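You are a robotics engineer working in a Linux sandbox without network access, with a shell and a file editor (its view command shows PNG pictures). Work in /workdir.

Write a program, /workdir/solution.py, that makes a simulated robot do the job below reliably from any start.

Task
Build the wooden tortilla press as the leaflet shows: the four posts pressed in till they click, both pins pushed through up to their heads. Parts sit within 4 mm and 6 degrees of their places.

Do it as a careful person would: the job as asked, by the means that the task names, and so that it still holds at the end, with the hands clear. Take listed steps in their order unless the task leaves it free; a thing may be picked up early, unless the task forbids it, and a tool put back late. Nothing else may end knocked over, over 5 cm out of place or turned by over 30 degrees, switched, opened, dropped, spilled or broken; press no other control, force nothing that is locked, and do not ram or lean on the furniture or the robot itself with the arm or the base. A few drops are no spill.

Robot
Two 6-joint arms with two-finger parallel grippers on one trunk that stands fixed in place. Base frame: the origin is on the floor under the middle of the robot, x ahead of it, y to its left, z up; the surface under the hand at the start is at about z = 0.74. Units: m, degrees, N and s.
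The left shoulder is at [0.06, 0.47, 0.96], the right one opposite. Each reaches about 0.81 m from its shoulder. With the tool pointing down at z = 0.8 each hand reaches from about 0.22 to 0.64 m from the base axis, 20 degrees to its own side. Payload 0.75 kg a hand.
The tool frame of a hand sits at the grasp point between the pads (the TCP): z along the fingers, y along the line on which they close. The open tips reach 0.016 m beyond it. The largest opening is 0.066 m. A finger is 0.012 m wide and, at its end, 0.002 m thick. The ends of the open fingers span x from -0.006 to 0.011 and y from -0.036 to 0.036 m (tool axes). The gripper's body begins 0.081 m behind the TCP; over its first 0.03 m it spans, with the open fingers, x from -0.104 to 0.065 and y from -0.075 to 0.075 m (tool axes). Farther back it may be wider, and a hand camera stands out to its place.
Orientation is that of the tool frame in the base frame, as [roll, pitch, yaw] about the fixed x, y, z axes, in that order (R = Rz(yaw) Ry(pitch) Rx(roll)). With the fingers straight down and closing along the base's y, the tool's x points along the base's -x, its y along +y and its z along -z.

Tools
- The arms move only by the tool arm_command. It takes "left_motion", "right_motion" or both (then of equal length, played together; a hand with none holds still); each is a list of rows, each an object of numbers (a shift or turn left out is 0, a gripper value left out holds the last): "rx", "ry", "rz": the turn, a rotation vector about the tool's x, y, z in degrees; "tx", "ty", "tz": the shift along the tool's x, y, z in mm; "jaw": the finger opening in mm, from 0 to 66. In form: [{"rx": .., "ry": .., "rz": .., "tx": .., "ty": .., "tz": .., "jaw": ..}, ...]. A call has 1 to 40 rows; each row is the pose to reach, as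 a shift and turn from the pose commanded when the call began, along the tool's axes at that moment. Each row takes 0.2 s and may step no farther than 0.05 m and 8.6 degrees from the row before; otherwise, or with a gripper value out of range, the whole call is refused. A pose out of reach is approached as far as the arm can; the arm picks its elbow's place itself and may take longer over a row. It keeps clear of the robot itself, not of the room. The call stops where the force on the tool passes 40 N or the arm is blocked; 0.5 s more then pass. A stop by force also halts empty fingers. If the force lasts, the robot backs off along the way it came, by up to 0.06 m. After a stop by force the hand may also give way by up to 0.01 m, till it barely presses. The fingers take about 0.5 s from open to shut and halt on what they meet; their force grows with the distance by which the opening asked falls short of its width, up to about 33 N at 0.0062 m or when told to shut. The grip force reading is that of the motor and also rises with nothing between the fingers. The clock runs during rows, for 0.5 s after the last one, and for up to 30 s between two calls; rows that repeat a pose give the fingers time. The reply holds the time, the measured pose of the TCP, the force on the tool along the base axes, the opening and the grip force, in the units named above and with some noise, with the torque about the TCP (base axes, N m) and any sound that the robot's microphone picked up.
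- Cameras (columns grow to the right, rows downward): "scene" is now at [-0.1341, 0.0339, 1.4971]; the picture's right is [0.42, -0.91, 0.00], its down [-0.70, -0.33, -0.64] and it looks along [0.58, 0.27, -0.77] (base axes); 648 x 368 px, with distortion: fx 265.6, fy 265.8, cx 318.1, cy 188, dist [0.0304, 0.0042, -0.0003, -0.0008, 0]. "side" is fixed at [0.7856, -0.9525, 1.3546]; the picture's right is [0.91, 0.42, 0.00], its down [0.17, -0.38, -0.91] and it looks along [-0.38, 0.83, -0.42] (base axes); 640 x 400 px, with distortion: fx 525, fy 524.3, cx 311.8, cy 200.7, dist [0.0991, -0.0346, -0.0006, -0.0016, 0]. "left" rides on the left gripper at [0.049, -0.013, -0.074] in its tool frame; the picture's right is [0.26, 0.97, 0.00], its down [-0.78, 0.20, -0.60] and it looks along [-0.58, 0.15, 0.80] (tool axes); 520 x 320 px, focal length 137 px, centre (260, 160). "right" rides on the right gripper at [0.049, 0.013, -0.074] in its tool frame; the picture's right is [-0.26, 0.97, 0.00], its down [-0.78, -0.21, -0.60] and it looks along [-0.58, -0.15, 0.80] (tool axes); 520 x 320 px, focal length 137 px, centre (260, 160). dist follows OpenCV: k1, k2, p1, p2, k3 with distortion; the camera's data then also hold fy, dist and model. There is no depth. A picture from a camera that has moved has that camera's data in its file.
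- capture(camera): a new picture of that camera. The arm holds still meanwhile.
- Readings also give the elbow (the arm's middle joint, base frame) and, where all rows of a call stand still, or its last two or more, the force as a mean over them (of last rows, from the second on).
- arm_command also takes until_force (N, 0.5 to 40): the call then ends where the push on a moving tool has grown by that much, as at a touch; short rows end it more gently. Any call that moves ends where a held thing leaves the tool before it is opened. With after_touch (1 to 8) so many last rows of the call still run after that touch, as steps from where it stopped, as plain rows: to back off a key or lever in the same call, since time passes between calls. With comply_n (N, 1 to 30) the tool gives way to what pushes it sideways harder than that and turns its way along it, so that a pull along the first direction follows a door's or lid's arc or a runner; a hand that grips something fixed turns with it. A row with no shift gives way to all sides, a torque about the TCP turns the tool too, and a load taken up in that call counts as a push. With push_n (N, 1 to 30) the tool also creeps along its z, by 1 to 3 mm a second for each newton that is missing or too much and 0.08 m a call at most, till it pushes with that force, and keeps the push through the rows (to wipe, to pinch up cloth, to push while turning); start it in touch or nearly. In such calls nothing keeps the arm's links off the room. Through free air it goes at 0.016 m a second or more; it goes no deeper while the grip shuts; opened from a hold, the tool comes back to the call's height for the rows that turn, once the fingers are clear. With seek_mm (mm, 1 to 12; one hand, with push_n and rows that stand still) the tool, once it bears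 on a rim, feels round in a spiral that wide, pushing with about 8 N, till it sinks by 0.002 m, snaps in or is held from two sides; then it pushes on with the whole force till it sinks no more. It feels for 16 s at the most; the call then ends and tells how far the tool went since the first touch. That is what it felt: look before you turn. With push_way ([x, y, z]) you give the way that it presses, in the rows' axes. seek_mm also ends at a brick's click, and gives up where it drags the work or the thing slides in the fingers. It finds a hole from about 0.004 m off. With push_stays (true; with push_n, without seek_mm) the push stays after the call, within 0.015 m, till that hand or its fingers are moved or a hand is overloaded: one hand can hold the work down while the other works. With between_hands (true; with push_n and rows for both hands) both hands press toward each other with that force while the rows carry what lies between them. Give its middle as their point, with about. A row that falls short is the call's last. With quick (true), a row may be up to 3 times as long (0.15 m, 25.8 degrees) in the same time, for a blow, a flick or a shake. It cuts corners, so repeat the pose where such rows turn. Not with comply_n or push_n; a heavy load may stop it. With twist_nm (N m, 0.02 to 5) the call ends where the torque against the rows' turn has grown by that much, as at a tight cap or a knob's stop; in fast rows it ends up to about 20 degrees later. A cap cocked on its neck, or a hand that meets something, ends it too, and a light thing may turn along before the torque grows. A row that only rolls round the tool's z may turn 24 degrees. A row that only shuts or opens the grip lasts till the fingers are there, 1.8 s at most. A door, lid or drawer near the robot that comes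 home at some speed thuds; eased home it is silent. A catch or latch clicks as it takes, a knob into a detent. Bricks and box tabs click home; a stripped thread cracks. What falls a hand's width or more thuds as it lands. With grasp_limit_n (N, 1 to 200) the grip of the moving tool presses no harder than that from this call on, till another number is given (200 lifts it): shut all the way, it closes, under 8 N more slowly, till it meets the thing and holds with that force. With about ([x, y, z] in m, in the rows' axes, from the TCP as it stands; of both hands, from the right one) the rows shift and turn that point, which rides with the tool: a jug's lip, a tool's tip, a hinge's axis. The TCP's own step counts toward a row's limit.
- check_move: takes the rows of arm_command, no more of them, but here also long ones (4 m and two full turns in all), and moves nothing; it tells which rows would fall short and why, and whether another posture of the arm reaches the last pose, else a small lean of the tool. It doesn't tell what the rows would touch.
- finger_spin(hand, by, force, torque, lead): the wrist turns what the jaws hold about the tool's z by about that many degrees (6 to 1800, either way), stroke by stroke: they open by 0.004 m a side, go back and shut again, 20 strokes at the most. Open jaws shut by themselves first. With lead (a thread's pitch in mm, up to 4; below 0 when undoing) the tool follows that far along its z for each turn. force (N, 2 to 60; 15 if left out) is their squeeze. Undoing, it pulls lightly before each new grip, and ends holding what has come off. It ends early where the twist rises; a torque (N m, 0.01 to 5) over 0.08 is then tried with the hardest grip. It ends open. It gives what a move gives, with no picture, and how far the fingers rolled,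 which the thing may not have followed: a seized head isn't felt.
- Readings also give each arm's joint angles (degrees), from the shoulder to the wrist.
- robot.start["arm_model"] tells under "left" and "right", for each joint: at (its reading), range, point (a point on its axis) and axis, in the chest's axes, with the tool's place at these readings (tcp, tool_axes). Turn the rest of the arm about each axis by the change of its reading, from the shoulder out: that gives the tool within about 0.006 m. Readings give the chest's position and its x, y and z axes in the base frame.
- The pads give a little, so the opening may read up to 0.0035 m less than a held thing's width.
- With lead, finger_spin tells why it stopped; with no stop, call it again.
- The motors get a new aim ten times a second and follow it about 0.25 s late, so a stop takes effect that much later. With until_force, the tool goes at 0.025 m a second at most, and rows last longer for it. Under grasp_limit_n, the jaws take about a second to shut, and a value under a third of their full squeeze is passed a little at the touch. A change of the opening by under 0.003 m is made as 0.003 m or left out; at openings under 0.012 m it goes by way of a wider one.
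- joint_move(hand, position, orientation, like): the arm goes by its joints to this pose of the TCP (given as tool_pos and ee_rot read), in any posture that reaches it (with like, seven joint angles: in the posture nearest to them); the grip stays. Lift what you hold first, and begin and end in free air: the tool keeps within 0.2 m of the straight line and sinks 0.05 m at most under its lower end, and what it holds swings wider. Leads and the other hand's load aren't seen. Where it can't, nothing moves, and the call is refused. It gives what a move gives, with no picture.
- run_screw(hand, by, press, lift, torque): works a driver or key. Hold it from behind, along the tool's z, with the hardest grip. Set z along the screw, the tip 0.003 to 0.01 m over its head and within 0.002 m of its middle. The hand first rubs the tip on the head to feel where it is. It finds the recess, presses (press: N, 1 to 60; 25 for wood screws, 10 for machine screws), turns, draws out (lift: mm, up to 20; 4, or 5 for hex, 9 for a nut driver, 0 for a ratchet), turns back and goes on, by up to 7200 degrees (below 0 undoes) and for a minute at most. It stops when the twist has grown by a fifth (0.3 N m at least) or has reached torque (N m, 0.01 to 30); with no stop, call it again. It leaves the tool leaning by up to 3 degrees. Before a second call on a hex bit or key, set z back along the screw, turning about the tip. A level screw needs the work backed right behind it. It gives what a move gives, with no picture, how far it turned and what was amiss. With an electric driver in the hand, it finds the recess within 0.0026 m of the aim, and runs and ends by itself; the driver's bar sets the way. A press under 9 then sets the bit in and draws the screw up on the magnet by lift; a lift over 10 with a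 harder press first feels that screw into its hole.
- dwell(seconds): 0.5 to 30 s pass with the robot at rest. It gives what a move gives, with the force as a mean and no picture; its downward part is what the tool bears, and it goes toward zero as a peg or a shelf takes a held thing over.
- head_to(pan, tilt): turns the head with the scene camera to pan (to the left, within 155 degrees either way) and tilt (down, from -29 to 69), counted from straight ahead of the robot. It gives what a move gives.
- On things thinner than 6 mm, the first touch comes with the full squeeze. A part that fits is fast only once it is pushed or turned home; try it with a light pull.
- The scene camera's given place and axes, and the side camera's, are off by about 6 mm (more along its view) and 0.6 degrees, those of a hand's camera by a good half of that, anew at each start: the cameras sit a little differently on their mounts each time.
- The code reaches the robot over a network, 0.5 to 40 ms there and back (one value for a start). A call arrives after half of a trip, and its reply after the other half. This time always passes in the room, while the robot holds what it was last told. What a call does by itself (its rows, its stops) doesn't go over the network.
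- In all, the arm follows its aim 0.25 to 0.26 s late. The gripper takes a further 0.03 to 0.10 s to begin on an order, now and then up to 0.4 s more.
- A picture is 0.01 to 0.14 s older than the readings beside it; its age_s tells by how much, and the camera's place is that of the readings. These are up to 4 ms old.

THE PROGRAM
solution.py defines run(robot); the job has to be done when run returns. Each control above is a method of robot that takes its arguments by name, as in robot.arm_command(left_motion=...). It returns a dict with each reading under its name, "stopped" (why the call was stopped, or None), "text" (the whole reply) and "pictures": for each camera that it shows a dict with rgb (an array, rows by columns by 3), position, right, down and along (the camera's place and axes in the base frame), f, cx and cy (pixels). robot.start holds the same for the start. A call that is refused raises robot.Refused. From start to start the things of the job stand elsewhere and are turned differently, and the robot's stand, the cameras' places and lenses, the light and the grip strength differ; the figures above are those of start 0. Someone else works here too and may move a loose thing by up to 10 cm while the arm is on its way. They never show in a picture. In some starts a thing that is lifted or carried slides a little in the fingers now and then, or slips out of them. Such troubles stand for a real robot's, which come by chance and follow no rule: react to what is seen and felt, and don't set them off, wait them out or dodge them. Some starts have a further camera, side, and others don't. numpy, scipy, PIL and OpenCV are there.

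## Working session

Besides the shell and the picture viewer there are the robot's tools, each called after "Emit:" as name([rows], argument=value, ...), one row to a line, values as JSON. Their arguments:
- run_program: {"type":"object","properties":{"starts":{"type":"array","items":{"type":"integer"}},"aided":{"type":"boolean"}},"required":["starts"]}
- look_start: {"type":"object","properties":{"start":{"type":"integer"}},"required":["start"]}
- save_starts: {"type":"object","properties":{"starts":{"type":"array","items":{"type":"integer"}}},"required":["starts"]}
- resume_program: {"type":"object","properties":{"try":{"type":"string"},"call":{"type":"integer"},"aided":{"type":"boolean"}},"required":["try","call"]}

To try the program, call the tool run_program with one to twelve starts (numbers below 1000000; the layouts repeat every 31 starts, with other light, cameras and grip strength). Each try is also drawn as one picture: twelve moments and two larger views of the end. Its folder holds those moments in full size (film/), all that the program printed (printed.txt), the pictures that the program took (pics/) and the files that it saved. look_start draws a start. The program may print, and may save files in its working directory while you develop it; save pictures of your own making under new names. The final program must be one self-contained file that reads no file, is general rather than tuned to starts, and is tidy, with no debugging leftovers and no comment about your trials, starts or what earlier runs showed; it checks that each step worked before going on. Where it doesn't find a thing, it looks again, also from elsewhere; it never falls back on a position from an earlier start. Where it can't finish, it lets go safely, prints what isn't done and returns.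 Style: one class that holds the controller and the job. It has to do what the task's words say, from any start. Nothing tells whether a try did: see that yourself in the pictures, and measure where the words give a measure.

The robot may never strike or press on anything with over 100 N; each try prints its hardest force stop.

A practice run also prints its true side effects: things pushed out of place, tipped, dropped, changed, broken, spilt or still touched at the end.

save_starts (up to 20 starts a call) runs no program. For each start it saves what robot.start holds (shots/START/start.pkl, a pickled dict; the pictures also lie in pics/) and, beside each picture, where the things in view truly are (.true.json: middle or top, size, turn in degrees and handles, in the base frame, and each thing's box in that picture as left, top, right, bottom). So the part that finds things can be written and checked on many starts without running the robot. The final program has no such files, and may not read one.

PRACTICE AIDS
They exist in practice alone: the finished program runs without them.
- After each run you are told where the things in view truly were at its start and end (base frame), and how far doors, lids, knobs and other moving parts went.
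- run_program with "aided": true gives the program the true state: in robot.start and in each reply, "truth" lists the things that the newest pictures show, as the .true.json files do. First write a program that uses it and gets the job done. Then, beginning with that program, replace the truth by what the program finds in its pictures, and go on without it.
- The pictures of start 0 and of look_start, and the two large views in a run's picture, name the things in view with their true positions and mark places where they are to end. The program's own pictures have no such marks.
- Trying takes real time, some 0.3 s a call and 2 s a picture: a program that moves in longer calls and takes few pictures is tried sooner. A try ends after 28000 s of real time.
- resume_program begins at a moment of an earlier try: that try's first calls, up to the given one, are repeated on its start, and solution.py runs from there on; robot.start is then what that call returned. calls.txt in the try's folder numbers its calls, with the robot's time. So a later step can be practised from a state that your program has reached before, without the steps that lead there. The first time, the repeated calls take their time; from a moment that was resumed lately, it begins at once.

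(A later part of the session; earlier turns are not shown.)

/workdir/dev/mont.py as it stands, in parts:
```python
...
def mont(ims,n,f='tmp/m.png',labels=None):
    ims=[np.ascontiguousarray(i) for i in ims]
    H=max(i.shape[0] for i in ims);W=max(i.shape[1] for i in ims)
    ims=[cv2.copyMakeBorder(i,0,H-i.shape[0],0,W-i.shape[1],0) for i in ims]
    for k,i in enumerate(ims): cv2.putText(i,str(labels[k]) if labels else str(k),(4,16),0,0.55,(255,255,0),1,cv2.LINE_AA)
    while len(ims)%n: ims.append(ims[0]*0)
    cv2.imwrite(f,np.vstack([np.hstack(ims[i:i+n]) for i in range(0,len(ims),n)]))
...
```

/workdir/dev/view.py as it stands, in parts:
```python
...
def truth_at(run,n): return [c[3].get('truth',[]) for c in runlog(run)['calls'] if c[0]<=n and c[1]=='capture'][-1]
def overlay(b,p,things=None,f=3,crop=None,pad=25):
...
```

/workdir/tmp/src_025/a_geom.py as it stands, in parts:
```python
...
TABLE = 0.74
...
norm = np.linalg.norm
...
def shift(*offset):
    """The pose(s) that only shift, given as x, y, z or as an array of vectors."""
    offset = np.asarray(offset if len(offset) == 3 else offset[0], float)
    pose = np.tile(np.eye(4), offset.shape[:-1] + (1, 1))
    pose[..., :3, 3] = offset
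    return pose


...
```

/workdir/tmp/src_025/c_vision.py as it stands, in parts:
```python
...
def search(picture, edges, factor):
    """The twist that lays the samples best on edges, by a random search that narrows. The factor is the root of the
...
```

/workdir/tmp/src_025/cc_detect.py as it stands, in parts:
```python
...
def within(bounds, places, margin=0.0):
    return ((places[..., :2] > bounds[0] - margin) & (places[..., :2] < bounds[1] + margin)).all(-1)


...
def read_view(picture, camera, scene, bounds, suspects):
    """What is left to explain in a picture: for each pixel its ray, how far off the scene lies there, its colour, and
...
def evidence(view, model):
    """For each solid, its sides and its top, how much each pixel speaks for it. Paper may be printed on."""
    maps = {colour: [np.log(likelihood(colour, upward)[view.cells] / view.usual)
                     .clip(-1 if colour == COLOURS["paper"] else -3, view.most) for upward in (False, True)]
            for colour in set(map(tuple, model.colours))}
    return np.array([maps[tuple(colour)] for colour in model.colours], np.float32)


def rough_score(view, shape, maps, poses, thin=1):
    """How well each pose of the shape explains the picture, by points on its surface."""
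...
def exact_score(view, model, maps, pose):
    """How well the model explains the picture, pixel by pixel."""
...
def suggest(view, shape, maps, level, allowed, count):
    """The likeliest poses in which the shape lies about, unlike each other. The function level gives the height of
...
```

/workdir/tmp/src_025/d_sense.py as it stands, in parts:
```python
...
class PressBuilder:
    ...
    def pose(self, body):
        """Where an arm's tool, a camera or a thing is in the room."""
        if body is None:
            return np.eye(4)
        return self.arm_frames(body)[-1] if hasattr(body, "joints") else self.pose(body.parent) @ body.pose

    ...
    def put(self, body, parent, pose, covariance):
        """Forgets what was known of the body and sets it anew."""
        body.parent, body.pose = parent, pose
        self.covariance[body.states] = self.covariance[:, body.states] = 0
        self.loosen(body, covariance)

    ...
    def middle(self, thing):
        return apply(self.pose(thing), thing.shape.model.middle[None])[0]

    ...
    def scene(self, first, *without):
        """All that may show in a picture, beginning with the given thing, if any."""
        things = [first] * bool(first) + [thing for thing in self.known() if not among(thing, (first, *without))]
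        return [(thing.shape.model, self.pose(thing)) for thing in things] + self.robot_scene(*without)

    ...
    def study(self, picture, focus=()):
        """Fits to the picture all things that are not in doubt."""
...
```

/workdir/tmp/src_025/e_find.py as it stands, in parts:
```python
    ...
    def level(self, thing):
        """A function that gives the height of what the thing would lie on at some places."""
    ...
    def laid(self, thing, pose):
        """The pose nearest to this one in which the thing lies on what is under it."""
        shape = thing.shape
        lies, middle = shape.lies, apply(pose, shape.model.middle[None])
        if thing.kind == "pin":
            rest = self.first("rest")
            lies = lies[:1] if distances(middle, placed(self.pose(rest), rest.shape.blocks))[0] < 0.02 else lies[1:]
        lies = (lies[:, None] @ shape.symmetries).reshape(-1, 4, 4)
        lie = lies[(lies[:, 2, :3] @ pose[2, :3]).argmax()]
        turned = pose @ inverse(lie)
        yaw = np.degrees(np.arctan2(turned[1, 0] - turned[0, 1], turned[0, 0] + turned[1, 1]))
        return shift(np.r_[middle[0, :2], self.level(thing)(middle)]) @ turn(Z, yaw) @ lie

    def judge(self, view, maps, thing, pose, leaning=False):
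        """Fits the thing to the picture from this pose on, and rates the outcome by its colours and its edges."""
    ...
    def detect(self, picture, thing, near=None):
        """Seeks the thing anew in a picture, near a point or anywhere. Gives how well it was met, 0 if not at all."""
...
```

View /workdir/tmp/m.png

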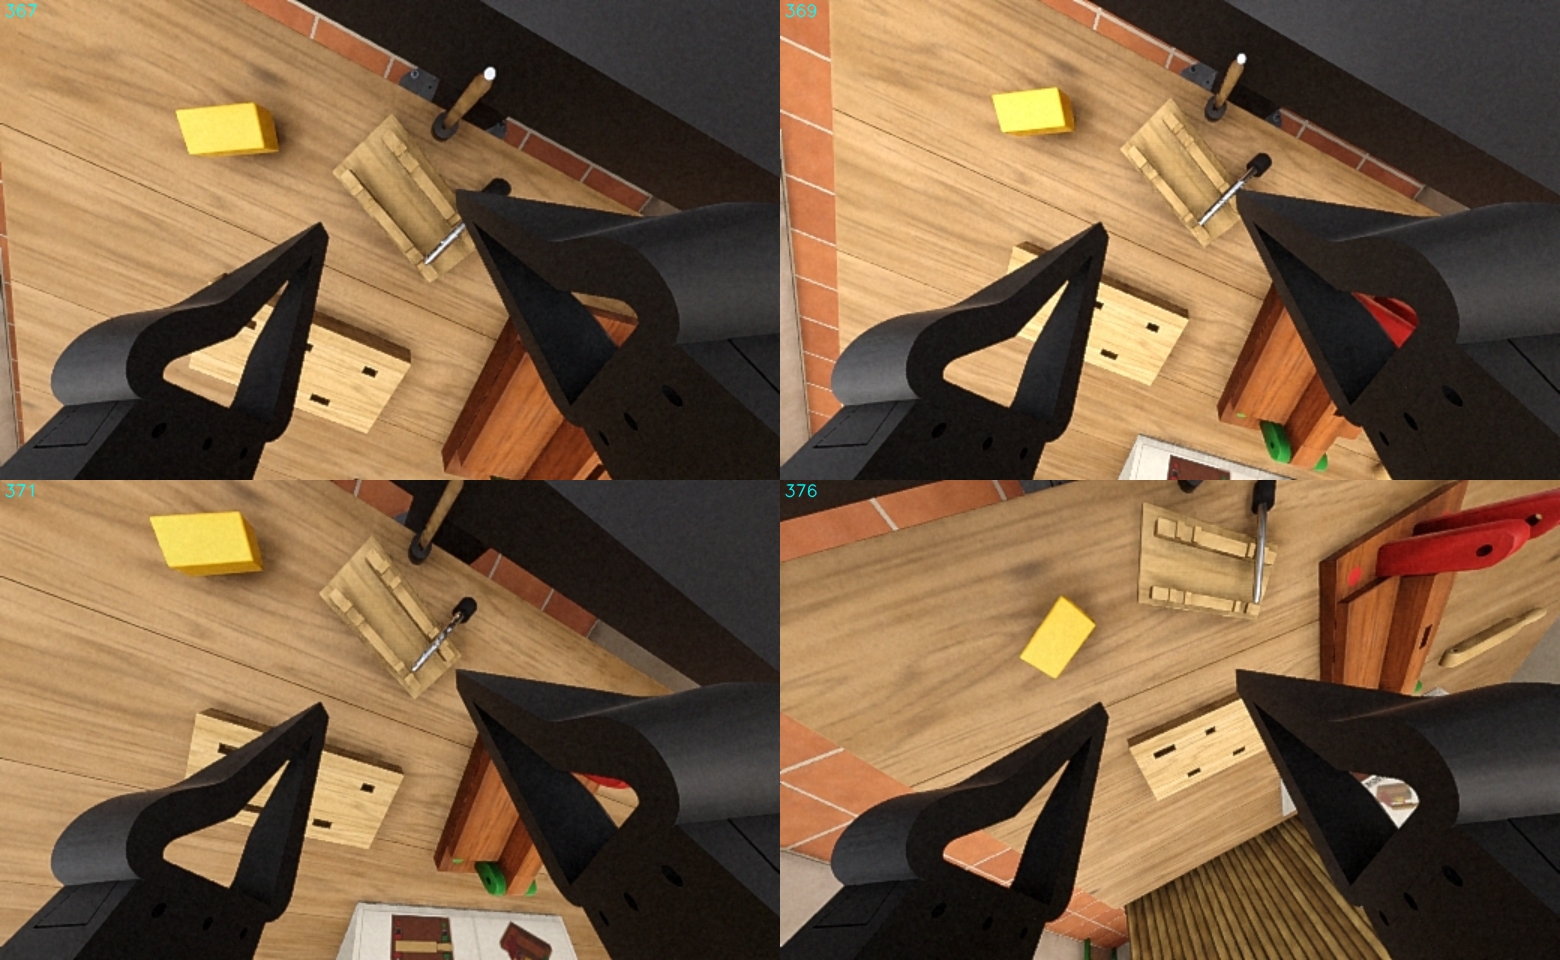

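```bash
cd /workdir; cat src/b_shapes.py src/bb_steps.py
```

```text
PAD = np.array([(x, 0, z) for z in range(-7, 16, 2) for x in range(-5, 14, 2)
                if -1 - 0.18 * (16 - z) <= x <= 9 + 0.22 * (16 - z)]) * MM
TIP, WIDEST = np.array([4, 0, 16]) * MM, 66 * MM


def make_grips(axis, width, face, points, angles=range(0, 360, 15)):
    """Tool poses that close along the axis at these points of a face, each with its width and its weakness."""
    low, high = (np.reshape(face, (3, 2)) * MM).T
    grips = []
    for point in np.array(points) * MM:
        for angle in angles:
            approach = turn(axis, angle)[:3, :3] @ (-Y if axis[2] else -Z)
            for depth in (4 * MM, 10 * MM):
                for way in (1, -1):
                    pose = frame(way * axis, approach, point + depth * approach) @ shift(-TIP)
                    pad = apply(pose, PAD)
                    area = ((pad >= low) & (pad <= high)).all(1).sum() * 4
                    if area >= 48:
                        grips.append((pose, width * MM, 90 / area))
    return grips


def make_shape(parts, bounds, grips=(), symmetry=(Z, 1), lead=(0, 0, 0), centre=(0, 0, 0), mass=0.0,
               blur=(0.25, 0.2), lies=((X, 0),), wobble=(0.3, 0.2), hole=None):
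    """A kind of thing. Its lead is the point that has to find its place; its centre is that of its mass; its blur is
    how far off it may seem to be; it lies turned in one of the given ways, to within its wobble."""
    blocks = make_blocks(*bounds)
    shape = Record(model=make_model(*parts), blocks=blocks, mass=mass, blur=spread(*blur), wobble=wobble, hole=hole,
                   symmetries=turn(symmetry[0], np.arange(symmetry[1]) * 360 / symmetry[1]),
                   lead=np.array(lead) * MM, centre=np.array(centre) * MM)
    shape.holders = ("base", "board", "plate", "rest") if 0 < mass < 0.2 else ()
    shape.surface, shape.skin = surface(shape.model), skin(blocks, 14 * MM if grips else 40 * MM)
    shape.lies = np.array([turn(*way) @ shift(-shape.model.middle) for way in lies])
    shape.lies[:, 2, 3] -= apply(shape.lies, shape.model.corners)[..., 2].min(1)
    if grips:
        poses, widths, weakness = map(np.array, zip(*grips))
        leverage = norm(apply(poses, PAD).mean(1) - shape.centre, axis=1) * mass * 250
        shape.grips = (shape.symmetries[:, None] @ poses).reshape(-1, 4, 4)
        shape.widths, shape.weakness = (np.tile(a, symmetry[1]) for a in (widths, weakness + leverage))
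    return shape


def make_post(hole, tenon, colour, holds):
    points = [(0, 0, z) for z in holds]
    return make_shape(
        [(along_y(arc(0, hole, 14.7, 0, 180, 8) + [(-14.7, 0), (14.7, 0)], -7.15, 7.15), colour),
         (box(-tenon, tenon, -4.2, 4.2, -16, 0.5), "pine"),
         (along_y(arc(0, hole, 4, pieces=12), -7.18, 7.18), colour + "_hole")],
        [(-15, 15, -7.3, 7.3, 0, hole + 8), (-10, 10, -7.3, 7.3, hole, hole + 15), (-tenon, tenon, -4.2, 4.2, -16, 0)],
        make_grips(X, 30, (-1, 1, -6.5, 6.5, 0, hole + 2), points)
        + make_grips(Y, 14.6, (-14, 14, -1, 1, 0, hole + 12), points + [(0, 0, hole + 2)]),
        (Z, 2), lead=(0, 0, -16), centre=(0, 0, hole / 2 + 3), mass=0.0004 * hole, lies=((X, 90), (Y, 90), (X, 0)),
        wobble=(0.4, 0.7), hole=hole * MM)


HINGE, POST_Y, POST_HALF = 101.7, 23.5, 7.3
LOW_HOLE, HIGH_HOLE, RIB_TOP = 31, 80, 46
SHAPES = {
    "base": make_shape(
        [(box(-130, 130, -85, 85, -22, 0), "brown")]
        + [(box(x - half, x + half, y - 4.6, y + 4.6, -1, 0.03), "hole")
           for x, half in ((-HINGE, 7.25), (HINGE, 10.6)) for y in (-POST_Y, POST_Y)]
        + [([(u, v, z) for u, v in arc(x, y, 9) for z in (-1, 0.03)], colour)
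           for x, colour in ((-HINGE, "green_dot"), (HINGE, "red_dot")) for y in (-60, 60)],
        [(-130, 130, -85, 85, -22, 0)]),
    "plate": make_shape(
        [(box(-85, 85, -85, 85, 0, 15.5), "brown"),
         (along_y(arc(-HINGE, LOW_HOLE, 14.7, 90, 270, 8) + [(78, 15), (78, 45.7)], -15, 15), "brown"),
         (box(-15.2, 15.2, -5.1, 5.1, 45, 45.73), "hole"),
         (along_y(arc(-HINGE, LOW_HOLE, 4.3, pieces=12), -15.03, 15.03), "hole")],
        [(-85, 85, -85, 85, 0, 16), (-117, 78, -15, 15, 16, RIB_TOP)],
        make_grips(Y, 30, (-100, 76, -1, 1, 16, RIB_TOP), [(x, 0, 31) for x in (-15, -6, 3)], range(-45, 46, 15)),
        lead=(-HINGE, 0, LOW_HOLE), centre=(-6, 0, 15), mass=0.4),
    "short post": make_post(LOW_HOLE, 7.1, "green", (7, 16, 24)),
    "tall post": make_post(HIGH_HOLE, 10.6, "red", (9, 25, 42, 58, 72)),
    "block": make_shape(
        [(box(-29.75, 29.75, -14.75, 14.75, 0.25, 21.75), "yellow"),
         (box(-14.5, 14.5, -4.5, 4.5, -12, 0.5), "pine")],
        [(-30, 30, -15, 15, 0, 22), (-14.5, 14.5, -4.5, 4.5, -12, 0)],
        make_grips(Y, 30, (-29, 29, -1, 1, 1, 21), [(x, 0, 12) for x in (-20, -10, 0, 10, 20)])
        + make_grips(Z, 22, (-29, 29, -14, 14, 10, 12), [(x, 0, 11) for x in (-25, 25)])
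        + make_grips(X, 60, (-1, 1, -14, 14, 1, 21), [(0, 0, 12)]),
        (Z, 2), lead=(0, 0, -12), centre=(0, 0, 10), mass=0.03,
        lies=((X, 0), (X, 90), (X, 180), (X, 49), (X, 20), (Y, 20), (Y, 38), (Y, 90)), wobble=(1, 2)),
    "lever": make_shape(
        [(along_y(arc(0, 0, 12, -90, 90, 8) + [(-161, 12), (-161, -12)], -15, 15), "beech"),
         ([(x, u, v) for x, r in ((-160, 8.6), (-215, 11.8), (-226, 11), (-232, 7), (-234, 3))
           for u, v in arc(0, 0, r)], "beech"),
         (along_y(arc(0, 0, 4.3, pieces=12), -15.03, 15.03), "pine_hole")],
        [(-161, 12, -15, 15, -12, 12), (-234, -161, -12, 12, -12, 12)],
        make_grips(Y, 30, (-160, 5, -1, 1, -11, 11), [(-x, 0, 0) for x in range(30, 151, 20)], range(-60, 61, 15))
        + make_grips(Z, 24, (-160, 5, -14, 14, -1, 1), [(-x, 0, 0) for x in (50, 100, 150)], range(-45, 46, 15)),
        (X, 2), centre=(-98, 0, 0), mass=0.1, lies=((X, 0), (X, 90))),
    "pin": make_shape(
        [(along_y(arc(0, 0, 9.2), -15.7, 0), "black"),
         (along_y(arc(0, 0, 3.9), -1, 70) + along_y(arc(0, 0, 1.8), 77, 78), "steel")],
        [(-8.5, 8.5, -16, 0, -8.5, 8.5), (-3.7, 3.7, 0, 78, -3.7, 3.7)],
        make_grips(X, 18.5, (-1, 1, -16, 0, -4, 4), [(0, -8, 0), (0, -11, 0)], range(-60, 61, 15))
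        + make_grips(X, 7.8, (-1, 1, 0, 69, -3, 3), [(0, y, 0) for y in (14, 27, 36, 45, 58)], range(-45, 46, 15)),
        (Y, 24), lead=(0, 78, 0), centre=(0, 27, 0), mass=0.035, blur=(0.6, 1.0), lies=((X, 0), (X, -4)),
        wobble=(1, 1)),
    "board": make_shape(
        [(box(-110, 110, -60, 60, -20, 0), "pine")]
        + [(box(x - half, x + half, y - 5.3, y + 5.3, -1, 0.03), "pine_hole")
           for x, y, half in ((-75, -30, 7.6), (0, -30, 7.6), (70, -30, 15.7), (-40, 35, 11.1), (40, 35, 11.1))],
        [(-110, 110, -60, 60, -20, 0)]),
    "rest": make_shape(
        [(box(-70, 70, -35, 35, 0, 5), "beech")]
        + [(box(-60, 60, y - 4.8, y + 4.8, 4, 18), "beech") for y in (-20, 25)],
        [(-70, 70, -35, 35, 0, 5)] + [(-60, 60, y - 4.8, y + 4.8, 0, 25) for y in (-20, 25)]),
    "leaflet": make_shape(
        [([(x, y, z) for x in (-210, 210) for y, z in ((-96, 0), (-94, 0), (50, 265), (52, 264))], "paper")],
        [(-210, 210, -96 + 0.54 * z, 96, 0, z + 30) for z in range(0, 265, 30)], blur=(3, 1), wobble=(2, 1)),
}

PLATFORM = (-250, 170, -650, 650, 783, 833)
PLATFORM_MODEL, PLATFORM_BLOCKS = make_model((box(*PLATFORM), "robot")), make_blocks(PLATFORM)

# A finger's sections as z, least x, greatest x and thickness; the gripper's body; both in the tool's frame.
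FINGER = ((15.85, -1.05, 8.9, 0.15), (-15, -6.6, 15.8, 11.7))
FINGER_ROOM = ((16, -2, 10, 2), (0, -6, 12.5, 8), (-15, -12, 16, 14), (-30, -20, 21, 21), (-50, -28, 32, 24),
               (-78, -21, 25, 22))
BODY = ((-33, 25, -75, 75, -105, -77), (25, 62, -20, 20, -92, -72), (-104, -30, -24, 24, -130, -90),
        (-35, 35, -35, 35, -230, -105))


def finger_corners(sections, way):
    return [(x, way * y, z) for z, x0, x1, thick in sections for x in (x0, x1) for y in (0, thick)]


def finger_skin():
    heights = np.r_[16:-8:-3, -8:-79:-7]
    sections = [np.interp(-heights, *(np.array(FINGER_ROOM)[:, [0, i]] * [-1, 1]).T) for i in (1, 2, 3)]
    return np.array([(x, y, z) for z, x0, x1, thick in zip(heights, *sections)
                     for x in np.linspace(x0, x1, 4) for y in (0, thick)]) * MM


FINGERTIP_MODELS = [make_model((finger_corners(FINGER, way), "robot"), creases=False) for way in (1, -1)]
KNUCKLE_MODELS = [make_model((finger_corners(((-14, -7.5, 16, 12), (-34, -13, 26, 22), (-44, -17, 32, 24),
                                              (-54, -21, 32, 24), (-78, -21, 25, 24)), way), "robot"))
                  for way in (1, -1)]
BODY_MODEL = make_model(*[(box(*bounds), "robot") for bounds in BODY])
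LIMB_BOUNDS = (-30, 30, -35, 35, -30, 330)
LIMB_MODEL, LIMB_BLOCKS = make_model((box(*LIMB_BOUNDS), "robot")), make_blocks(LIMB_BOUNDS)
BODY_BLOCKS = make_blocks(*BODY)
FINGER_BLOCKS = [make_blocks(*[(lower[1], lower[2], *sorted((0, way * lower[3])), lower[0], upper[0])
                               for upper, lower in zip(FINGER_ROOM, FINGER_ROOM[1:])]) for way in (1, -1)]
FINGER_SKIN, BODY_SKIN = finger_skin(), skin(BODY_BLOCKS, 30 * MM)
SKIN_MARGIN = np.clip(-0.08 * np.r_[FINGER_SKIN[:, 2], FINGER_SKIN[:, 2], BODY_SKIN[:, 2]] - 0.002, 0, 0.01)


def gripper_skin(opening):
    """Points on the gripper for the given opening(s)."""
    finger = FINGER_SKIN + np.multiply.outer(opening, Y / 2)[..., None, :]
    body = np.broadcast_to(BODY_SKIN, finger.shape[:-2] + BODY_SKIN.shape)
    return np.concatenate([finger, finger * [1, -1, 1], body], -2)


def hidden(points):
    """How far points, given in the tool's frame, are beyond the view of its camera or behind the fingers."""
    bearing = np.degrees(np.arctan2(points[..., 0] - 0.0487, points[..., 2] + 0.0742))
    return np.clip((bearing - 5) / 12, 0, 1) + np.clip((-27 - bearing) / 8, 0, 1)


def make_nudges():
    """Tool poses, in a pin's frame, in which the shut fingers touch the end of its head."""
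    roll, lean, spin = combinations(range(0, 360, 15), range(-45, 46, 15), range(0, 360, 30))
    tools = turn(Y, roll) @ shift(0, 0, 1 * MM) @ turn(X, 180 + lean) @ turn(Z, spin) @ shift(-TIP)
    outlines = [[(x, way * thick, z) for x in np.linspace(x0, x1, 5) for way in (1, -1)] for z, x0, x1, thick in FINGER]
    points = apply(tools, np.linspace(*outlines, 32).reshape(-1, 3) * MM)
    foremost = np.where(norm(points[..., ::2], axis=2) < 9 * MM, points[..., 1], -1).max(1)
    return shift(np.outer(-15.7 * MM - foremost, Y)) @ tools


def gripper_blocks(opening):
    return (BODY_BLOCKS + placed(shift(0, opening / 2, 0), FINGER_BLOCKS[0])
            + placed(shift(0, -opening / 2, 0), FINGER_BLOCKS[1]))


def make_field(blocks, bounds, cell):
    """A quick way to the distance of points from boxes."""
    low, high = np.reshape(bounds, (3, 2)).T * MM
    axes = [np.arange(a, b, cell) for a, b in zip(low, high)]
    table = distances(np.stack(np.meshgrid(*axes, indexing="ij"), -1), blocks, 0.012)
    return lambda *point: table[tuple(((point[i] - np.float32(low[i] - cell / 2)) / np.float32(cell)).astype(np.int32)
                                      .clip(0, len(axes[i]) - 1) for i in range(3))]


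SWEPT_FINGER = make_field(FINGER_BLOCKS[0] + placed(shift(0, 0.004, 0), FINGER_BLOCKS[0])
                          + placed(shift(0, 0.008, 0), FINGER_BLOCKS[0]), (-44, 48, -14, 48, -94, 31), MM)
NUDGES = make_nudges()
SOLID_BODY = make_field(BODY_BLOCKS, (-120, 80, 0, 92, -250, -55), 3 * MM)


def handovers(shape, grip, width):
    """What it costs to hand the part over from this grip to each of the shape's grips."""
    relative = (inverse(grip) @ shape.grips).astype(np.float32)
    apart = np.degrees(np.arccos(relative[:, 2, 2].clip(-1, 1)))
    gap = np.where(apart > 55, shape.leeway, 0)
    finger = FINGER_SKIN + 0.008 * Y * (FINGER_SKIN[:, 1:2] > 0)
    for taken in np.unique(shape.widths):
        points = np.vstack([(finger + Y * taken / 2) * [1, way, 1] for way in (1, -1)] + [BODY_SKIN])
        for thin in (23, 1):
            rows = np.flatnonzero((shape.widths == taken) & (gap > 2.5 * MM))
            some = np.c_[points, np.ones(len(points))][::thin].T.astype(np.float32)
            x, y, z = (relative[rows, i] @ some for i in range(3))
            y = np.abs(y)
            room = np.minimum(SWEPT_FINGER(x, y - np.float32(width / 2), z), SOLID_BODY(x, y, z) - 0.003)
            gap[rows] = np.minimum(gap[rows], room.min(1))
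    cost = 2 + ((apart - 105) / 50) ** 2 + 4 * np.maximum(1 - gap / 0.009, 0) ** 2
    return np.where(gap > 2.5 * MM, cost, np.inf).astype(np.float32)


def handover_table(shape):
    """The handovers from each grip, without its like ones. A heavy part is not handed over."""
    if not hasattr(shape, "table"):
        own = len(shape.grips) // len(shape.symmetries)
        points = apply(shape.grips[:own], gripper_skin(np.minimum(shape.widths[:own] + 0.016, WIDEST)))
        leeway = 2 * (distances(points, shape.blocks) - SKIN_MARGIN).min(1) * (shape.mass < 0.2)
        shape.leeway = np.tile(leeway, len(shape.symmetries))
        shape.table = np.array([handovers(shape, *grip) for grip in zip(shape.grips[:own], shape.widths)])
    return shape.table


def make_step(name, kind, place, way, hover, rim, tilt, sight, host="base", short=0, probe=1.3, tolerance=2.0,
              joins=None):
    """A part's place on its host and the way it goes in; from how far off it starts and where its lead meets the
    rim; how well a tilted hand does for it and how much it matters to see its lead; by how much it is first left
    short of its place; how far aside it is tried, and how far aside it may end; what it joins to the posts. With
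    less to go than lodged, it stays in when it is let go."""
    place = shift(np.array(place) * MM)
    return Record(name=name, kind=kind, host=host, place=place, entered=shift(-way * short * MM) @ place, way=way,
                  hover=hover * MM, rim=rim * MM, tilt=tilt, sight=sight, short=short * MM, probe=probe * MM,
                  tolerance=tolerance * MM, joins=joins, slot=kind not in ("plate", "lever"), clicks="post" in kind,
                  lodged=(short + 6 if short else rim - 5) * MM)


def pin_step(joins, x, z):
    return make_step(f"pin of the {joins}", "pin", (x, -POST_Y - POST_HALF, z), Y, 45, 26, 45, 0, short=52, probe=2.8,
                     joins=joins)


STEPS = (
    [make_step(f"{colour} post {n + 1}", kind, (x, y, 0), -Z, 45, 16, 25, 1.5)
     for colour, kind, x in (("green", "short post", -HINGE), ("red", "tall post", HINGE))
     for n, y in enumerate((-POST_Y, POST_Y))]
    + [make_step("top plate", "plate", (0, 0, 0), -Z, 110, 30, 40, 0, tolerance=2.5),
       pin_step("plate", -HINGE, LOW_HOLE),
       make_step("pressure block", "block", (0, 0, RIB_TOP), -Z, 45, 12, 35, 1, host="plate", tolerance=3),
       make_step("lever", "lever", (HINGE, 0, HIGH_HOLE), -Z, 55, 27, 40, 0),
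       pin_step("lever", HINGE, HIGH_HOLE)])
NEAR_POST, FAR_POST = 68 * MM, 20 * MM  # what a pin has left to go once it is well into the one post, and the other
```

```bash
cd /workdir; cat src/cc_detect.py
```

```text
COLOUR_CELLS = (66, 190, 110)


def within(bounds, places, margin=0.0):
    return ((places[..., :2] > bounds[0] - margin) & (places[..., :2] < bounds[1] + margin)).all(-1)


def find_table(picture, camera):
    """The lowest and highest x and y of the table: the first long, straight edges on the way out from its middle.
    Its far edge is out of reach."""
    def edge(way, start, end, span):
        values = np.arange(start, end, 0.004)
        spots = TABLE * Z + values[:, None, None] * way + np.linspace(*span, 80)[:, None] * np.abs(np.cross(Z, way))
        pixels = project(picture, apply(inverse(camera), spots)).astype(np.float32)
        seen = features(cv2.remap(picture["rgb"].astype(np.float32), pixels, None, cv2.INTER_LINEAR))
        steps = seen[5:] - seen[:-5]
        steps = np.percentile((steps * unit(np.median(steps, 1, keepdims=True))).sum(2), 25, axis=1)
        first = np.argmax(np.r_[steps[:-1] > 0.05, True])
        return (values[first + steps[first:first + 5].argmax()] + 0.01) * way.sum()

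    return np.array([[edge(-X, -0.33, -0.14, (-0.25, 0.6)), edge(-Y, 0.15, 0.7, (0.3, 0.8))],
                     [0.86, edge(Y, 0.5, 1.05, (0.3, 0.8))]])


def pixel_rays(picture):
    """The way that each pixel looks, in the camera's frame."""
    height, width = picture["rgb"].shape[:2]
    pixels = np.stack(np.meshgrid(np.arange(width), np.arange(height)), -1).reshape(-1, 1, 2) + 0.5
    fx, fy = picture["f"], picture.get("fy", picture["f"])
    matrix = np.array([[fx, 0, picture["cx"]], [0, fy, picture["cy"]], [0, 0, 1]])
    flat = cv2.undistortPoints(pixels, matrix, np.array(picture.get("dist", [0.0] * 5)))[:, 0]
    return unit(np.c_[flat, np.ones(len(flat))])


def evened(picture, table):
    """The features of all pixels, with the light evened out by those that should show the table."""
    rgb, wanted = picture["rgb"].astype(np.float32) + 1, np.array(COLOURS["table"], np.float32)
    table = table.reshape(rgb.shape[:2])
    light = np.median(rgb[table] if table.sum() > 300 else rgb.reshape(-1, 3), 0)
    for scatter in ((0.12, 0.06, 0.06), (0.05, 0.03, 0.018)):
        miss = (features(rgb * wanted / light) - features(wanted)) / scatter
        weight = (table * np.exp(-0.5 * (miss ** 2).sum(2)))[..., None]
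        sums = cv2.GaussianBlur(np.dstack([rgb * weight + light / 100, weight + 0.01]).astype(np.float32), (0, 0), 22)
        light = sums[..., :3] / sums[..., 3:]
    return features(rgb * wanted / light).reshape(-1, 3).astype(np.float32)


def colour_cells(seen):
    return np.ravel_multi_index(((seen - [0.9, -1.4, -0.3]) / 0.02).astype(int).T, COLOUR_CELLS, mode="clip")


@lru_cache(None)
def likelihood(colour, upward):
    """How likely each cell of features is on a face of this colour, in chance shade, glare and overexposure."""
    random, count = np.random.default_rng(0), 200000

    def either(chance, usual, rare):
        return np.where(random.random((count, 1)) < chance, rare, usual)

    def normal(mean, scatter, columns=1):
        return random.normal(mean, scatter, (count, columns))

    shade = either(0.25 if upward else 0.85, normal(0.02, 0.1), normal(-0.6, 0.35))
    warmth, saturation = 1 + normal(1, 0.25) * [0, 0.25, 0.7], np.ptp(colour) / max(colour)
    looks = colour * np.exp(shade * warmth + normal(0, 0.01 + saturation ** 3 / 8, 3))
    glare = either(0.3 if upward else 0.1, normal(0, 1500), normal(0, 100) ** 2) * np.exp(2 * shade)
    looks = np.minimum(np.sqrt(np.maximum(looks ** 2 + glare, 25)), normal(255, 35) * normal(1, 0.06, 3))
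    mirrored = COLOURS["table"] * np.exp(shade * random.random((count, 1)))
    looks += either(0.3 if upward else 0.6, 0, np.abs(normal(0, 0.25))) * (mirrored - looks) + normal(0, 1.5, 3)
    cells = np.bincount(colour_cells(features(looks.clip(0))), minlength=np.prod(COLOUR_CELLS)).reshape(COLOUR_CELLS)
    return (gaussian_filter(cells.astype(np.float32), 0.6).ravel() / (count * 0.02 ** 3) + 0.01).astype(np.float16)


def read_view(picture, camera, scene, bounds, suspects):
    """What is left to explain in a picture: for each pixel its ray, how far off the scene lies there, its colour, and
    how likely that colour is for the scene. The light is judged by the table where none of the suspects may lie."""
    rays = pixel_rays(picture) @ camera[:3, :3].T
    hit = cast(scene, camera[:3, 3], rays)
    spots = camera[:3, 3] + rays * hit.depth[:, None]
    table = (hit.thing < 0) & within(bounds, spots, -0.015) & (cast(suspects, camera[:3, 3], rays).thing < 0)
    seen, usual = evened(picture, table), np.zeros(len(rays), np.float32)
    cells, codes = colour_cells(seen), (hit.colour @ [2 ** 17, 2 ** 9, 2] + (hit.normal[:, 2] > 0.3)).astype(int)
    for code, first in zip(*np.unique(codes, return_index=True)):
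        usual[codes == code] = likelihood(tuple(hit.colour[first]), code % 2)[cells[codes == code]]
    miss = seen - features(np.array(COLOURS["table"], np.float32))
    plain = miss[table & (norm(miss / [0.08, 0.06, 0.04], axis=1) < 1)]
    grain = (plain.T @ plain + 0.01 * np.eye(3)) / (len(plain) + 30)
    bare = np.exp(-0.5 * (miss @ np.linalg.inv(grain) * miss).sum(1)) / np.sqrt(np.linalg.det(2 * np.pi * grain))
    usual = np.where(hit.thing < 0, 0.3 * likelihood(COLOURS["table"], False)[cells] + bare, usual)
    odd = np.isin(hit.colour[:, 2], [COLOURS["paper"][2], COLOURS["robot"][2]]).reshape(picture["rgb"].shape[:2])
    trusted = within(bounds, spots, -0.005) > cv2.dilate(odd.astype(np.uint8), np.ones((9, 9))).ravel()
    return Record(picture=picture, camera=camera, rays=rays, depth=hit.depth, cells=cells, usual=usual + 0.1,
                  most=np.where(trusted, 3, 0.2))


def evidence(view, model):
    """For each solid, its sides and its top, how much each pixel speaks for it. Paper may be printed on."""
    maps = {colour: [np.log(likelihood(colour, upward)[view.cells] / view.usual)
                     .clip(-1 if colour == COLOURS["paper"] else -3, view.most) for upward in (False, True)]
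            for colour in set(map(tuple, model.colours))}
    return np.array([maps[tuple(colour)] for colour in model.colours], np.float32)


def rough_score(view, shape, maps, poses, thin=1):
    """How well each pose of the shape explains the picture, by points on its surface."""
    samples, relative = shape.surface, (inverse(view.camera) @ poses).astype(np.float32)
    points = apply(relative, samples.points[::thin].astype(np.float32))
    points[..., 2] = np.maximum(points[..., 2], 0.02)
    facing = -np.einsum("hnc,hnc->hn", points, samples.normals[::thin] @ np.swapaxes(relative[:, :3, :3], 1, 2))
    pixels = project(view.picture, points) + 0.5
    index = np.where(in_frame(view.picture, pixels, 0), pixels.astype(int) @ [1, view.picture["rgb"].shape[1]], -1)
    shows = (facing > 0) & (index >= 0) & (norm(points, axis=2) < view.depth[index] + 0.005)
    upward = (poses[:, 2, :3] @ samples.normals[::thin].T > 0.3).astype(int)
    area = facing / points[..., 2] ** 3 * samples.area * thin * view.picture["f"] ** 2
    return (maps[samples.solids[::thin], upward, index] * area * shows).sum(1)


def exact_score(view, model, maps, pose):
    """How well the model explains the picture, pixel by pixel."""
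    middle = apply(pose, model.middle[None])[0] - view.camera[:3, 3]
    near = np.flatnonzero(middle @ middle - np.maximum(view.rays @ middle, 0) ** 2 < model.radius ** 2)
    hit = cast([(model, pose)], view.camera[:3, 3], view.rays[near])
    shows = (hit.thing == 0) & (hit.depth < view.depth[near] + 0.005)
    return maps[hit.solid, (hit.normal[:, 2] > 0.3).astype(int), near][shows].sum()


def suggest(view, shape, maps, level, allowed, count):
    """The likeliest poses in which the shape lies about, unlike each other. The function level gives the height of
    what lies under places, and allowed tells where it may be."""
    random, eye = np.random.default_rng(0), view.camera[:3, 3]

    def lying(ways, places):
        return shift(np.c_[places[:, :2], level(places)]) @ turn(Z, places[:, 2]) @ shape.lies[ways]

    spots = eye + view.rays * (view.depth - 0.02)[:, None]
    chance = cv2.blur(maps[0].max(0).reshape(view.picture["rgb"].shape[:2]), (3, 3)).ravel().clip(0) ** 3
    chance *= allowed(spots, shape.model.radius) * (spots[:, 2] < TABLE + 0.05 + shape.model.radius)
    if not chance.any():
        return []
    seeds = random.choice(len(chance), 5000, p=chance / chance.sum(dtype=float))
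    ways = random.integers(len(shape.lies), size=len(seeds))
    places = np.c_[spots[seeds, :2], random.random(len(seeds)) * 360]
    own = random.choice(shape.surface.points[shape.surface.solids == 0], len(seeds))
    own = apply(lying(ways, places), own[:, None])[:, 0]
    depths = (own[:, 2] - eye[2]) / np.minimum(view.rays[seeds, 2], -0.01)
    places[:, :2] += (eye + view.rays[seeds] * depths[:, None] - own)[:, :2]
    size, extents = shape.model.radius, np.ptp(apply(shape.lies, shape.model.corners), axis=1)
    extents[:, 2] = 70 * extents[:, :2].min(1) / extents[:, :2].max(1)
    for thin, keep, scale in ((4, 120, 0.4), (3, 60, 0.25), (2, 40, 0.15), (1, 25, 0.1), (1, 20, 0.05), (1, count, 0)):
        score = rough_score(view, shape, maps, lying(ways, places), thin)
        score[~allowed(places, 0)] = 0
        kept, free = [], score > 0
        while free.any() and len(kept) < keep:
            kept.append(np.argmax(score * free))
            apart = places - places[kept[-1]]
            elsewhere = (norm(apart[:, :2], axis=1) > size / 2) | (np.cos(np.radians(apart[:, 2])) < 0.85)
            free &= elsewhere | (ways != ways[kept[-1]])
        if not kept or not scale:
            return list(lying(ways[kept], places[kept])) if kept else []
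        noise = random.normal(size=(len(kept), 25, 3)) * np.linspace(0, 1, 25)[:, None] ** 2 * extents[ways[kept], None]
        noise = apply(turn(Z, places[kept, 2]), scale * noise)
        ways, places = np.repeat(ways[kept], 25), (places[kept][:, None] + noise).reshape(-1, 3)


def leanings(view, shape, maps, near, blocks):
    """The likeliest poses near a point in which the shape has a corner on the table and leans on one of the boxes."""
    random, eye, corners = np.random.default_rng(0), view.camera[:3, 3], shape.model.corners - shape.model.middle
    poses = shift(np.tile(near, (600, 1)))
    poses[:, :3, :3] = Rotation.random(len(poses), random_state=0).as_matrix()
    for keep, tries, degrees, scatter in ((150, 8, 12, 0.3), (50, 20, 12, 0.15), (20, 40, 7, 0.08), (6, 60, 4, 0.04)):
        noise = random.normal(size=(len(poses), tries, 6)) * np.linspace(0, 1, tries)[:, None] ** 0.5
        poses, noise = np.repeat(poses, tries, 0), noise.reshape(-1, 6)
        poses[:, :3, :3] = Rotation.from_rotvec(degrees * noise[:, 3:], degrees=True).as_matrix() @ poses[:, :3, :3]
        rays = poses[:, :3, 3] + scatter * shape.model.radius * noise[:, :3] - eye
        heights = TABLE - (corners @ poses[:, 2, :3].T).min(0)
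        poses[:, :3, 3] = eye + rays * ((heights - eye[2]) / rays[:, 2])[:, None]
        own = poses @ shift(-shape.model.middle)
        gaps = distances(apply(own, shape.surface.points[::6]), blocks).min(1)
        score = rough_score(view, shape, maps, own, 3) / (1 + (gaps / (scatter * 0.1)) ** 2)
        index = score.reshape(-1, tries).argmax(1) + np.arange(0, len(score), tries)
        poses = poses[index[np.argsort(-score[index])[:keep]]]
    return list(poses @ shift(-shape.model.middle))
```

```bash
cd /workdir; cat dev/replay.py; ls dev; cat dev/log.py | cut -c1-220 | head -90
```

```text
import sys,re,resource
from dev.view import *
_D=PressBuilder.detect
def _d(s,*a): s.last=_D(s,*a);return s.last
PressBuilder.detect=_d
def replay(run,upto=None):
    """repeats only the perception of a run up to its first pick"""
    L=runlog(run);s=int(run.split('start')[1])%31
    st=pickle.load(open(f'/workdir/shots/{s}/start.pkl','rb'));st['pictures']=L['lenses']
    b=PressBuilder(Record(start=st));lines=[l.split() for l in open(f'/workdir/runs/{run}/log.txt') if l[:3].strip().isdigit()]
    upto=upto or min([int(l[0]) for l in lines if l[2] in('pick','drag','SETBACK')]+[L['calls'][-1][0]])
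    for side,arm in b.arms.items(): b.calibrate_mount(dict(st['pictures'][side],camera=b.cameras[side]),arm)
    stock=False
    for n,name,kw,r in L['calls']:
        if n>upto: break
        if name!='capture': b.note(r);continue
        p=loadpic(run,n,kw['camera']);p['camera']=b.cameras[kw['camera']]
        if kw['camera']=='scene':
            p['camera'].parent.pose=stated_pose(p);b.overview=lambda:p
            if not stock: b.take_stock();stock=True;continue
        b.study(p)
        for l in lines:
            if int(l[0])==n and l[2]=='detect':
                m=re.match(r'(.*?) (\d\.\d\d) *(\[.*?\])?',' '.join(l[3:]));C=[t for t in b.things if t.kind==m[1]]
                if not m[3]: continue
                near=np.array(m[3][1:-1].split(),float)/1e3;F=[t for t in C if t.found and norm(b.middle(t)-near)<.03]
                t=(F or [t for t in C if not t.found] or [t for t in C if not t.sure] or C)[0];t.sure=False
                t.sure=b.detect(p,t,near)>.45;t.sh=getattr(t,'sh',[])+[round(float(b.last),2)]
    return b,[t for c in L['calls'] if c[0]<=upto and c[1]=='capture' for t in c[3].get('truth',[])]
if __name__=='__main__':
  for run in sys.argv[1:]:
    t0=time.time();b,T=replay(run);print(run,'stand',{s:(x.errors[STAND]*1e3).round(1).tolist() for s,x in b.arms.items()},'%.0fs'%(time.time()-t0),'peak MB',resource.getrusage(0).ru_maxrss//1024)
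    o=[]
    for t in b.known():
        tt=[x for x in T if NAMES.get(x['name'])==t.kind][::-1];tt=min(tt,key=lambda x:round(norm(x['centre']-b.middle(t)),2))
        o.append('%s%s %s %.0fd %s'%(t.kind[:5],'' if t.sure else '?',(b.middle(t)-tt['centre'])*1e3,truth_error(b,t,[tt])[1],getattr(t,'sh','')))
    print('   '+'; '.join(re.sub(' +',' ',x) for x in o))
ba.py
cal1.py
calls.py
colstat.py
det1.py
det2.py
detv.py
dragstat.py
e1.py
e2.py
e3.py
e4.py
e5.py
e6.py
e7.py
ent.sh
evdet.py
evset.py
fit1.py
joints.py
jumps.py
lev.py
lint.py
load.py
log.py
mkset.py
models.py
mont.py
ownpin.py
pinfit.py
pinstat.py
planstat.py
poststat.py
pressstat.py
rep.sh
replay.py
shares.py
snap.py
stiff.py
stock.py
sub.py
top.py
truth.py
view.py
vis0.py
vis1.py
why.py
xlib.py

class Logged:
    def __init__(s,robot):
        s.r=robot;s.start=robot.start;s.Refused=robot.Refused;s.n=0;s.t=robot.start.get('time',0);s.f=open('log.txt','w');s.calls=[];s.truth=[];s.last=robot.start
    def say(s,*a): print('%3d %5.0f'%(s.n,s.t),*a,file=s.f,flush=True)
    def __getattr__(s,name):
        def call(**kw):
            try: r=getattr(s.r,name)(**kw)
            except s.Refused as e: s.say('   !! refused',name,e);raise
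            s.n+=1;s.t=r.get('time',s.t)
            if name=='capture': s.truth=r.get('truth') or []
            else: s.last=r
            s.calls.append((s.n,name,kw,{k:v for k,v in r.items() if k!='pictures'}))
            snd=[l for l in r['text'].split('\n') if any(w in l.lower() for w in('sound','heard','click','thud','note','seek','felt'))]
            if r.get('stopped') or snd: s.say('   !!',name,r.get('stopped'),snd)
            return r
        return call
def _nm(x): return getattr(x,'side',None) or getattr(x,'name',None) or getattr(x,'kind',None) or getattr(getattr(x,'arm',0),'side',None) or ''
def trace(cls,*names):
    for n in names:
        def wrap(f,n=n):
            def g(self,*a,**k):
                self.robot.say(n,*map(_nm,a))
                return f(self,*a,**k)
            return g
        setattr(cls,n,wrap(getattr(cls,n)))
def timed(cls,*names):
    for n in names:
        def wrap(f,n=n):
            def g(self,*a,**k):
                t=time.process_time();r=f(self,*a,**k);t=time.process_time()-t
                if t>3: self.robot.say('     cpu',n,'%.1f'%t)
                return r
            return g
        setattr(cls,n,wrap(getattr(cls,n)))
class Dev(PressBuilder):
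    def __init__(s,robot):
        s.snaps={};s.tops={};s.res=[];PressBuilder.__init__(s,Logged(robot));s.say=s.robot.say
    def err(s,t): return '[%.0fmm %.0fd]'%truth_error(s,t,s.robot.truth) if s.robot.truth else ''
    def photograph(s,name):
        p=PressBuilder.photograph(s,name);s.snaps[s.robot.n]=(state(s),[],name);return p
    def study(s,picture,focus=()):
        name=[k for k,c in s.cameras.items() if c is picture['camera']][0]
        s.snaps[s.robot.n]=(state(s),[i for i,t in enumerate(s.things) if among(t,focus)],name)
        s.res=[];PressBuilder.study(s,picture,focus);s.say('  look',name,' '.join(s.res))
    def sight(s,picture,thing,in_focus,guess=None):
        r=PressBuilder.sight(s,picture,thing,in_focus,guess)
        if in_focus or (r and r.count>40 and not thing.seen): s.res.append('%s%s:%s'%('*' if in_focus else '',thing.kind.replace(' ','_'),'%.2f/%d'%(r.share,r.count)+('(%.1fmm %.1fd)'%(norm(r.twist[:3])*1e3,np.degrees(no
        return r
    def detect(s,picture,thing,near=None):
        r=PressBuilder.detect(s,picture,thing,near);s.say('  detect',thing.kind,'%.2f'%r,s.middle(thing)*1e3 if r else '',s.err(thing) if r else '');return r
    def settle(s,arm,tool,tolerance=1.0*MM,point=TIP,tries=4,way=np.zeros(3)):
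        n=s.robot.n;r=PressBuilder.settle(s,arm,tool,tolerance,point,tries,way);m=inverse(tool)@s.pose(arm)
        if s.robot.n-n>=tries and norm(apply(m,point[None])-point)>2*tolerance: s.say('  settle',s.robot.n-n,'calls miss',(apply(m,point[None])-point)[0]*1e3,np.degrees(to_twist(m)[3:]))
        return r
    def close_on(s,arm,part,hold):
        s.say('  close: miss',to_twist(inverse(hold.grip)@s.relative(arm,part)[0])*[1e3,1e3,1e3,57,57,57],'grip at',hold.grip[:3,3]*1e3,'z',hold.grip[:3,2].round(1),'w',hold.width,'cost %.1f'%hold.cost)
        PressBuilder.close_on(s,arm,part,hold);s.say('  closed %.1f'%(arm.opening*1e3),s.robot.last[arm.side+'_grip_force'])
    def drag(s,route):
        s.say('drag',route.part.kind,route.hold.arm.side,'clutch' if route.hold.opening else 'hook','from',s.middle(route.part)*1e3,'by',route.first*1e3,'whole',route.whole*1e3,'cost %.1f'%route.cost)
        PressBuilder.drag(s,route);s.say('  dragged to',s.middle(route.part)*1e3)
    def where(s,step,part):
        like=s.likeness(step,part)[0]
        return 'off %s rot %s'%(s.offset(step,part)*1e3,np.degrees(to_twist(step.place@like@inverse(s.relative(part,s.host(step))[0]))[3:])*-1)
    def true_where(s,step,part):
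        B=[t for t in s.robot.truth if t['name']=='press base'];T=[t for t in s.robot.truth if NAMES.get(t['name'])==part.kind]
        if not B or not T: return ''
        T=min(T,key=lambda t:norm(t['centre']-s.middle(part)));P=truth_poses(B[0])[1][0]
        return 'mid est %s true %s yaw %.0f tilt %.0f base %s %s'%(apply(s.relative(part,s.base)[0],part.shape.model.middle[None])[0]*1e3,apply(inverse(P),np.array([T['centre']]))[0]*1e3,(T['yaw']-B[0]['yaw']+90)%180-90,
    def advance(s,job,back,force=0.0,aside=np.zeros(3),straight=True):
        PressBuilder.advance(s,job,back,force,aside,straight);a=job.arm
        s.say('  adv to %.0f F%.0f:'%(back*1e3,force),s.where(job.step,job.part),'F',s.pose(s.base)[:3,:3].T@np.array(s.robot.last[a.side+'_wrist_force']),'w %.1f'%(a.opening*1e3))
    def observe(s,job):
        PressBuilder.observe(s,job);s.say('    ',s.true_where(job.step,job.part))
    def appraise(s,step,part):
        try: PressBuilder.appraise(s,step,part)
        finally: s.say('appraised',step.name,part.done,s.where(step,part),s.true_where(step,part))
    def attempt(s,step,troubled):
        s.tops[s.robot.n]=(state(s),str(troubled or ''));s.dump();s.say('ATTEMPT',step.name)
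        r=PressBuilder.attempt(s,step,troubled)
        if r and not isinstance(r,Setback): s.say('CRASH',''.join(traceback.format_exception(r)))
        if r: s.say('SETBACK',r,'@',' > '.join(f.name for f in traceback.extract_tb(r.__traceback__) if f.name not in('g','attempt')))
        return r
    def dump(s):
        pickle.dump(dict(calls=s.robot.calls,snaps=s.snaps,tops=s.tops,lenses={k:{a:b for a,b in p.items() if a!='float'} for k,p in s.lenses.items()}),open('log.pkl','wb'))
def resumed(robot):
    """a Dev at the ATTEMPT call of the run named in tmp/resume.txt (or in tmp/resume_<time>.txt), or None"""
    if 'arm_model' in robot.start and robot.start.get('time',1)==0: return None
    best=None
    for line in open('/workdir/tmp/resume.txt').read().strip().split('\n'):
```

```bash
cd /workdir; cat dev/load.py | head -30; cat > dev/pindet.py <<'E'
import re
from dev.view import *
out=[]
for a in sys.argv[1:]:
    run,*ns=a.split(':')
    L=[l.split() for l in open(f'/workdir/runs/{run}/log.txt') if re.search(r'  detect pin',l)]
    L=[l for l in L if (l[0] in ns if ns else True)][:14]
    for l in L:
        n=int(l[0]);b,p,foc=at(run,n);b.study(p,foc)
        pins=[t for t in b.things if t.kind=='pin' and t.parent is None and (not t.sure or t.missed>1)]
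        if not pins: continue
        t=pins[0];r=b.detect(p,t,None)
        T=[x for x in truth_at(run,n) if x['name']=='steel pin']
        e=min([norm(x['centre']-b.middle(t))*1e3 for x in T],default=-1)
        print(run,n,'was',l[4],l[-2:] if len(l)>5 else '','now %.2f'%r,'err %.0f'%e if r else '','UP' if r and b.pose(t)[2,1]>.8 else '',flush=True)
E
cat > tmp/ed.py <<'E'
from dev.sub import *
sub("""mass=0.035, blur=(0.6, 1.0), lies=((X, 0), (X, -4)),
        wobble=(1, 1)),""","""mass=0.035, blur=(0.6, 1.0),
        lies=((X, 0), (X, -4), (X, 90)), wobble=(1, 1)),""")
sub("lies = lies[:1] if distances","lies = lies[::2] if distances")
E
./py tmp/ed.py; ./mk; time ./py dev/pindet.py 026_start150:367:369:371:376:374:382:384
```

```text
import glob,pickle,json,time
exec(''.join(open(f).read() for f in sorted(glob.glob('/workdir/src/*.py')))+open('/workdir/dev/truth.py').read())
np.set_printoptions(suppress=True,precision=2,linewidth=200)
def shot(s):
    st=pickle.load(open(f'/workdir/shots/{s}/start.pkl','rb'))
    tr=[x for f in glob.glob(f'/workdir/shots/{s}/pics/*.true.json') for x in json.load(open(f))['things']]
    b=PressBuilder(Record(start=st));init_truth(b,tr,st['pictures']);return b,st,tr
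026_start150 367 was 0.00  now 0.00  
026_start150 369 was 0.00  now 0.00  
026_start150 371 was 0.00  now 0.58 err 408 
026_start150 374 was 0.00  now 0.00  
026_start150 376 was 0.00  now 0.00  
026_start150 382 was 0.00  now 0.00  
026_start150 384 was 0.00  now 0.00  
real	0m17.064s
user	0m16.596s
sys	0m0.445s
```

```bash
cd /workdir; cat > tmp/v.py <<'E'
from dev.view import *
ims=[]
for n in (367,369,371):
    run='026_start150';b,p,foc=at(run,n);b.study(p,foc)
    t=[t for t in b.things if t.kind=='pin' and not t.sure][0];shape=t.shape
    T=[x for x in truth_at(run,n) if x['name']=='steel pin' and x['centre'][2]>.78][0]
    view=read_view(p,b.pose(p['camera']),b.scene(None,t),b.table,[]);maps=evidence(view,shape.model)
    P=shift(T['centre'][0],T['centre'][1],TABLE)@shape.lies[2]
    r=b.judge(view,maps,t,P);print(n,b.table,rough_score(view,shape,maps,P[None]),exact_score(view,shape.model,maps,P),r.score,getattr(r,'share',0))
    b.put(t,None,r.pose if r.score else P,np.zeros((6,6)));ims.append(overlay(b,p,[t],4,(120,100)))
    for q in suggest(view,shape,maps,b.level(t),lambda pl,m:within(b.table,pl,m+.03),8): print('   ',q[:3,3]*1e3,q[2,1],rough_score(view,shape,maps,q[None]))
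mont(ims,3)
E
./py tmp/v.py; sed -n 1,206p src/c_vision.py | grep -n "COLOURS = " -A12
```

```text
367 [[ 0.2 -0.4]
 [ 0.9  0.8]] [-825.9] -821.82556 0.0 0.8229708231512209
    [ 661.5 -422.9  749.2] -0.0697564737441253 [47.6]
    [163.1  95.2 749.2] 0.0 [41.6]
    [ 598.9 -430.3  749.2] -0.0697564737441253 [39.9]
    [163.3  97.4 749.2] -0.0697564737441253 [38.7]
    [167.6 100.  749.2] 0.0 [34.7]
    [ 687.5 -422.2  749.2] -0.0697564737441253 [30.1]
    [ 555.3 -431.1  749.2] -0.0697564737441253 [25.5]
    [ 664.9 -411.   749.2] -0.0697564737441253 [24.1]
369 [[ 0.2 -0.4]
 [ 0.9  0.8]] [-487.6] -435.63577 0.0 0.8575606985635339
    [778.4  71.3 749.2] 0.0 [88.9]
    [741.4  68.4 749.2] -0.0697564737441253 [78.6]
    [814.1  53.1 749.2] -0.0697564737441253 [70.4]
    [745.5  75.9 749.2] 0.0 [69.2]
    [740.1  68.3 749.2] 0.0 [66.7]
    [748.5  75.7 749.2] -0.0697564737441253 [54.7]
    [791.3  61.8 749.2] -0.0697564737441253 [54.3]
    [739.5  70.  749.2] -0.0697564737441253 [53.3]
371 [[ 0.2 -0.4]
 [ 0.9  0.8]] [-603.1] -568.2865 0.0 0.7543694072072795
    [770.4  72.6 749.2] 0.0 [229.6]
    [776.3  73.1 749.2] -0.0697564737441253 [222.9]
    [752.7  68.1 749.2] -0.0697564737441253 [216.]
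    [726.4  66.3 749.2] 0.0 [201.]
    [742.4  69.7 749.2] -0.0697564737441253 [195.]
    [764.1  70.4 749.2] 0.0 [179.2]
    [744.8  68.7 749.2] 0.0 [175.8]
    [799.4  82.1 749.2] -0.0697564737441253 [174.2]
```

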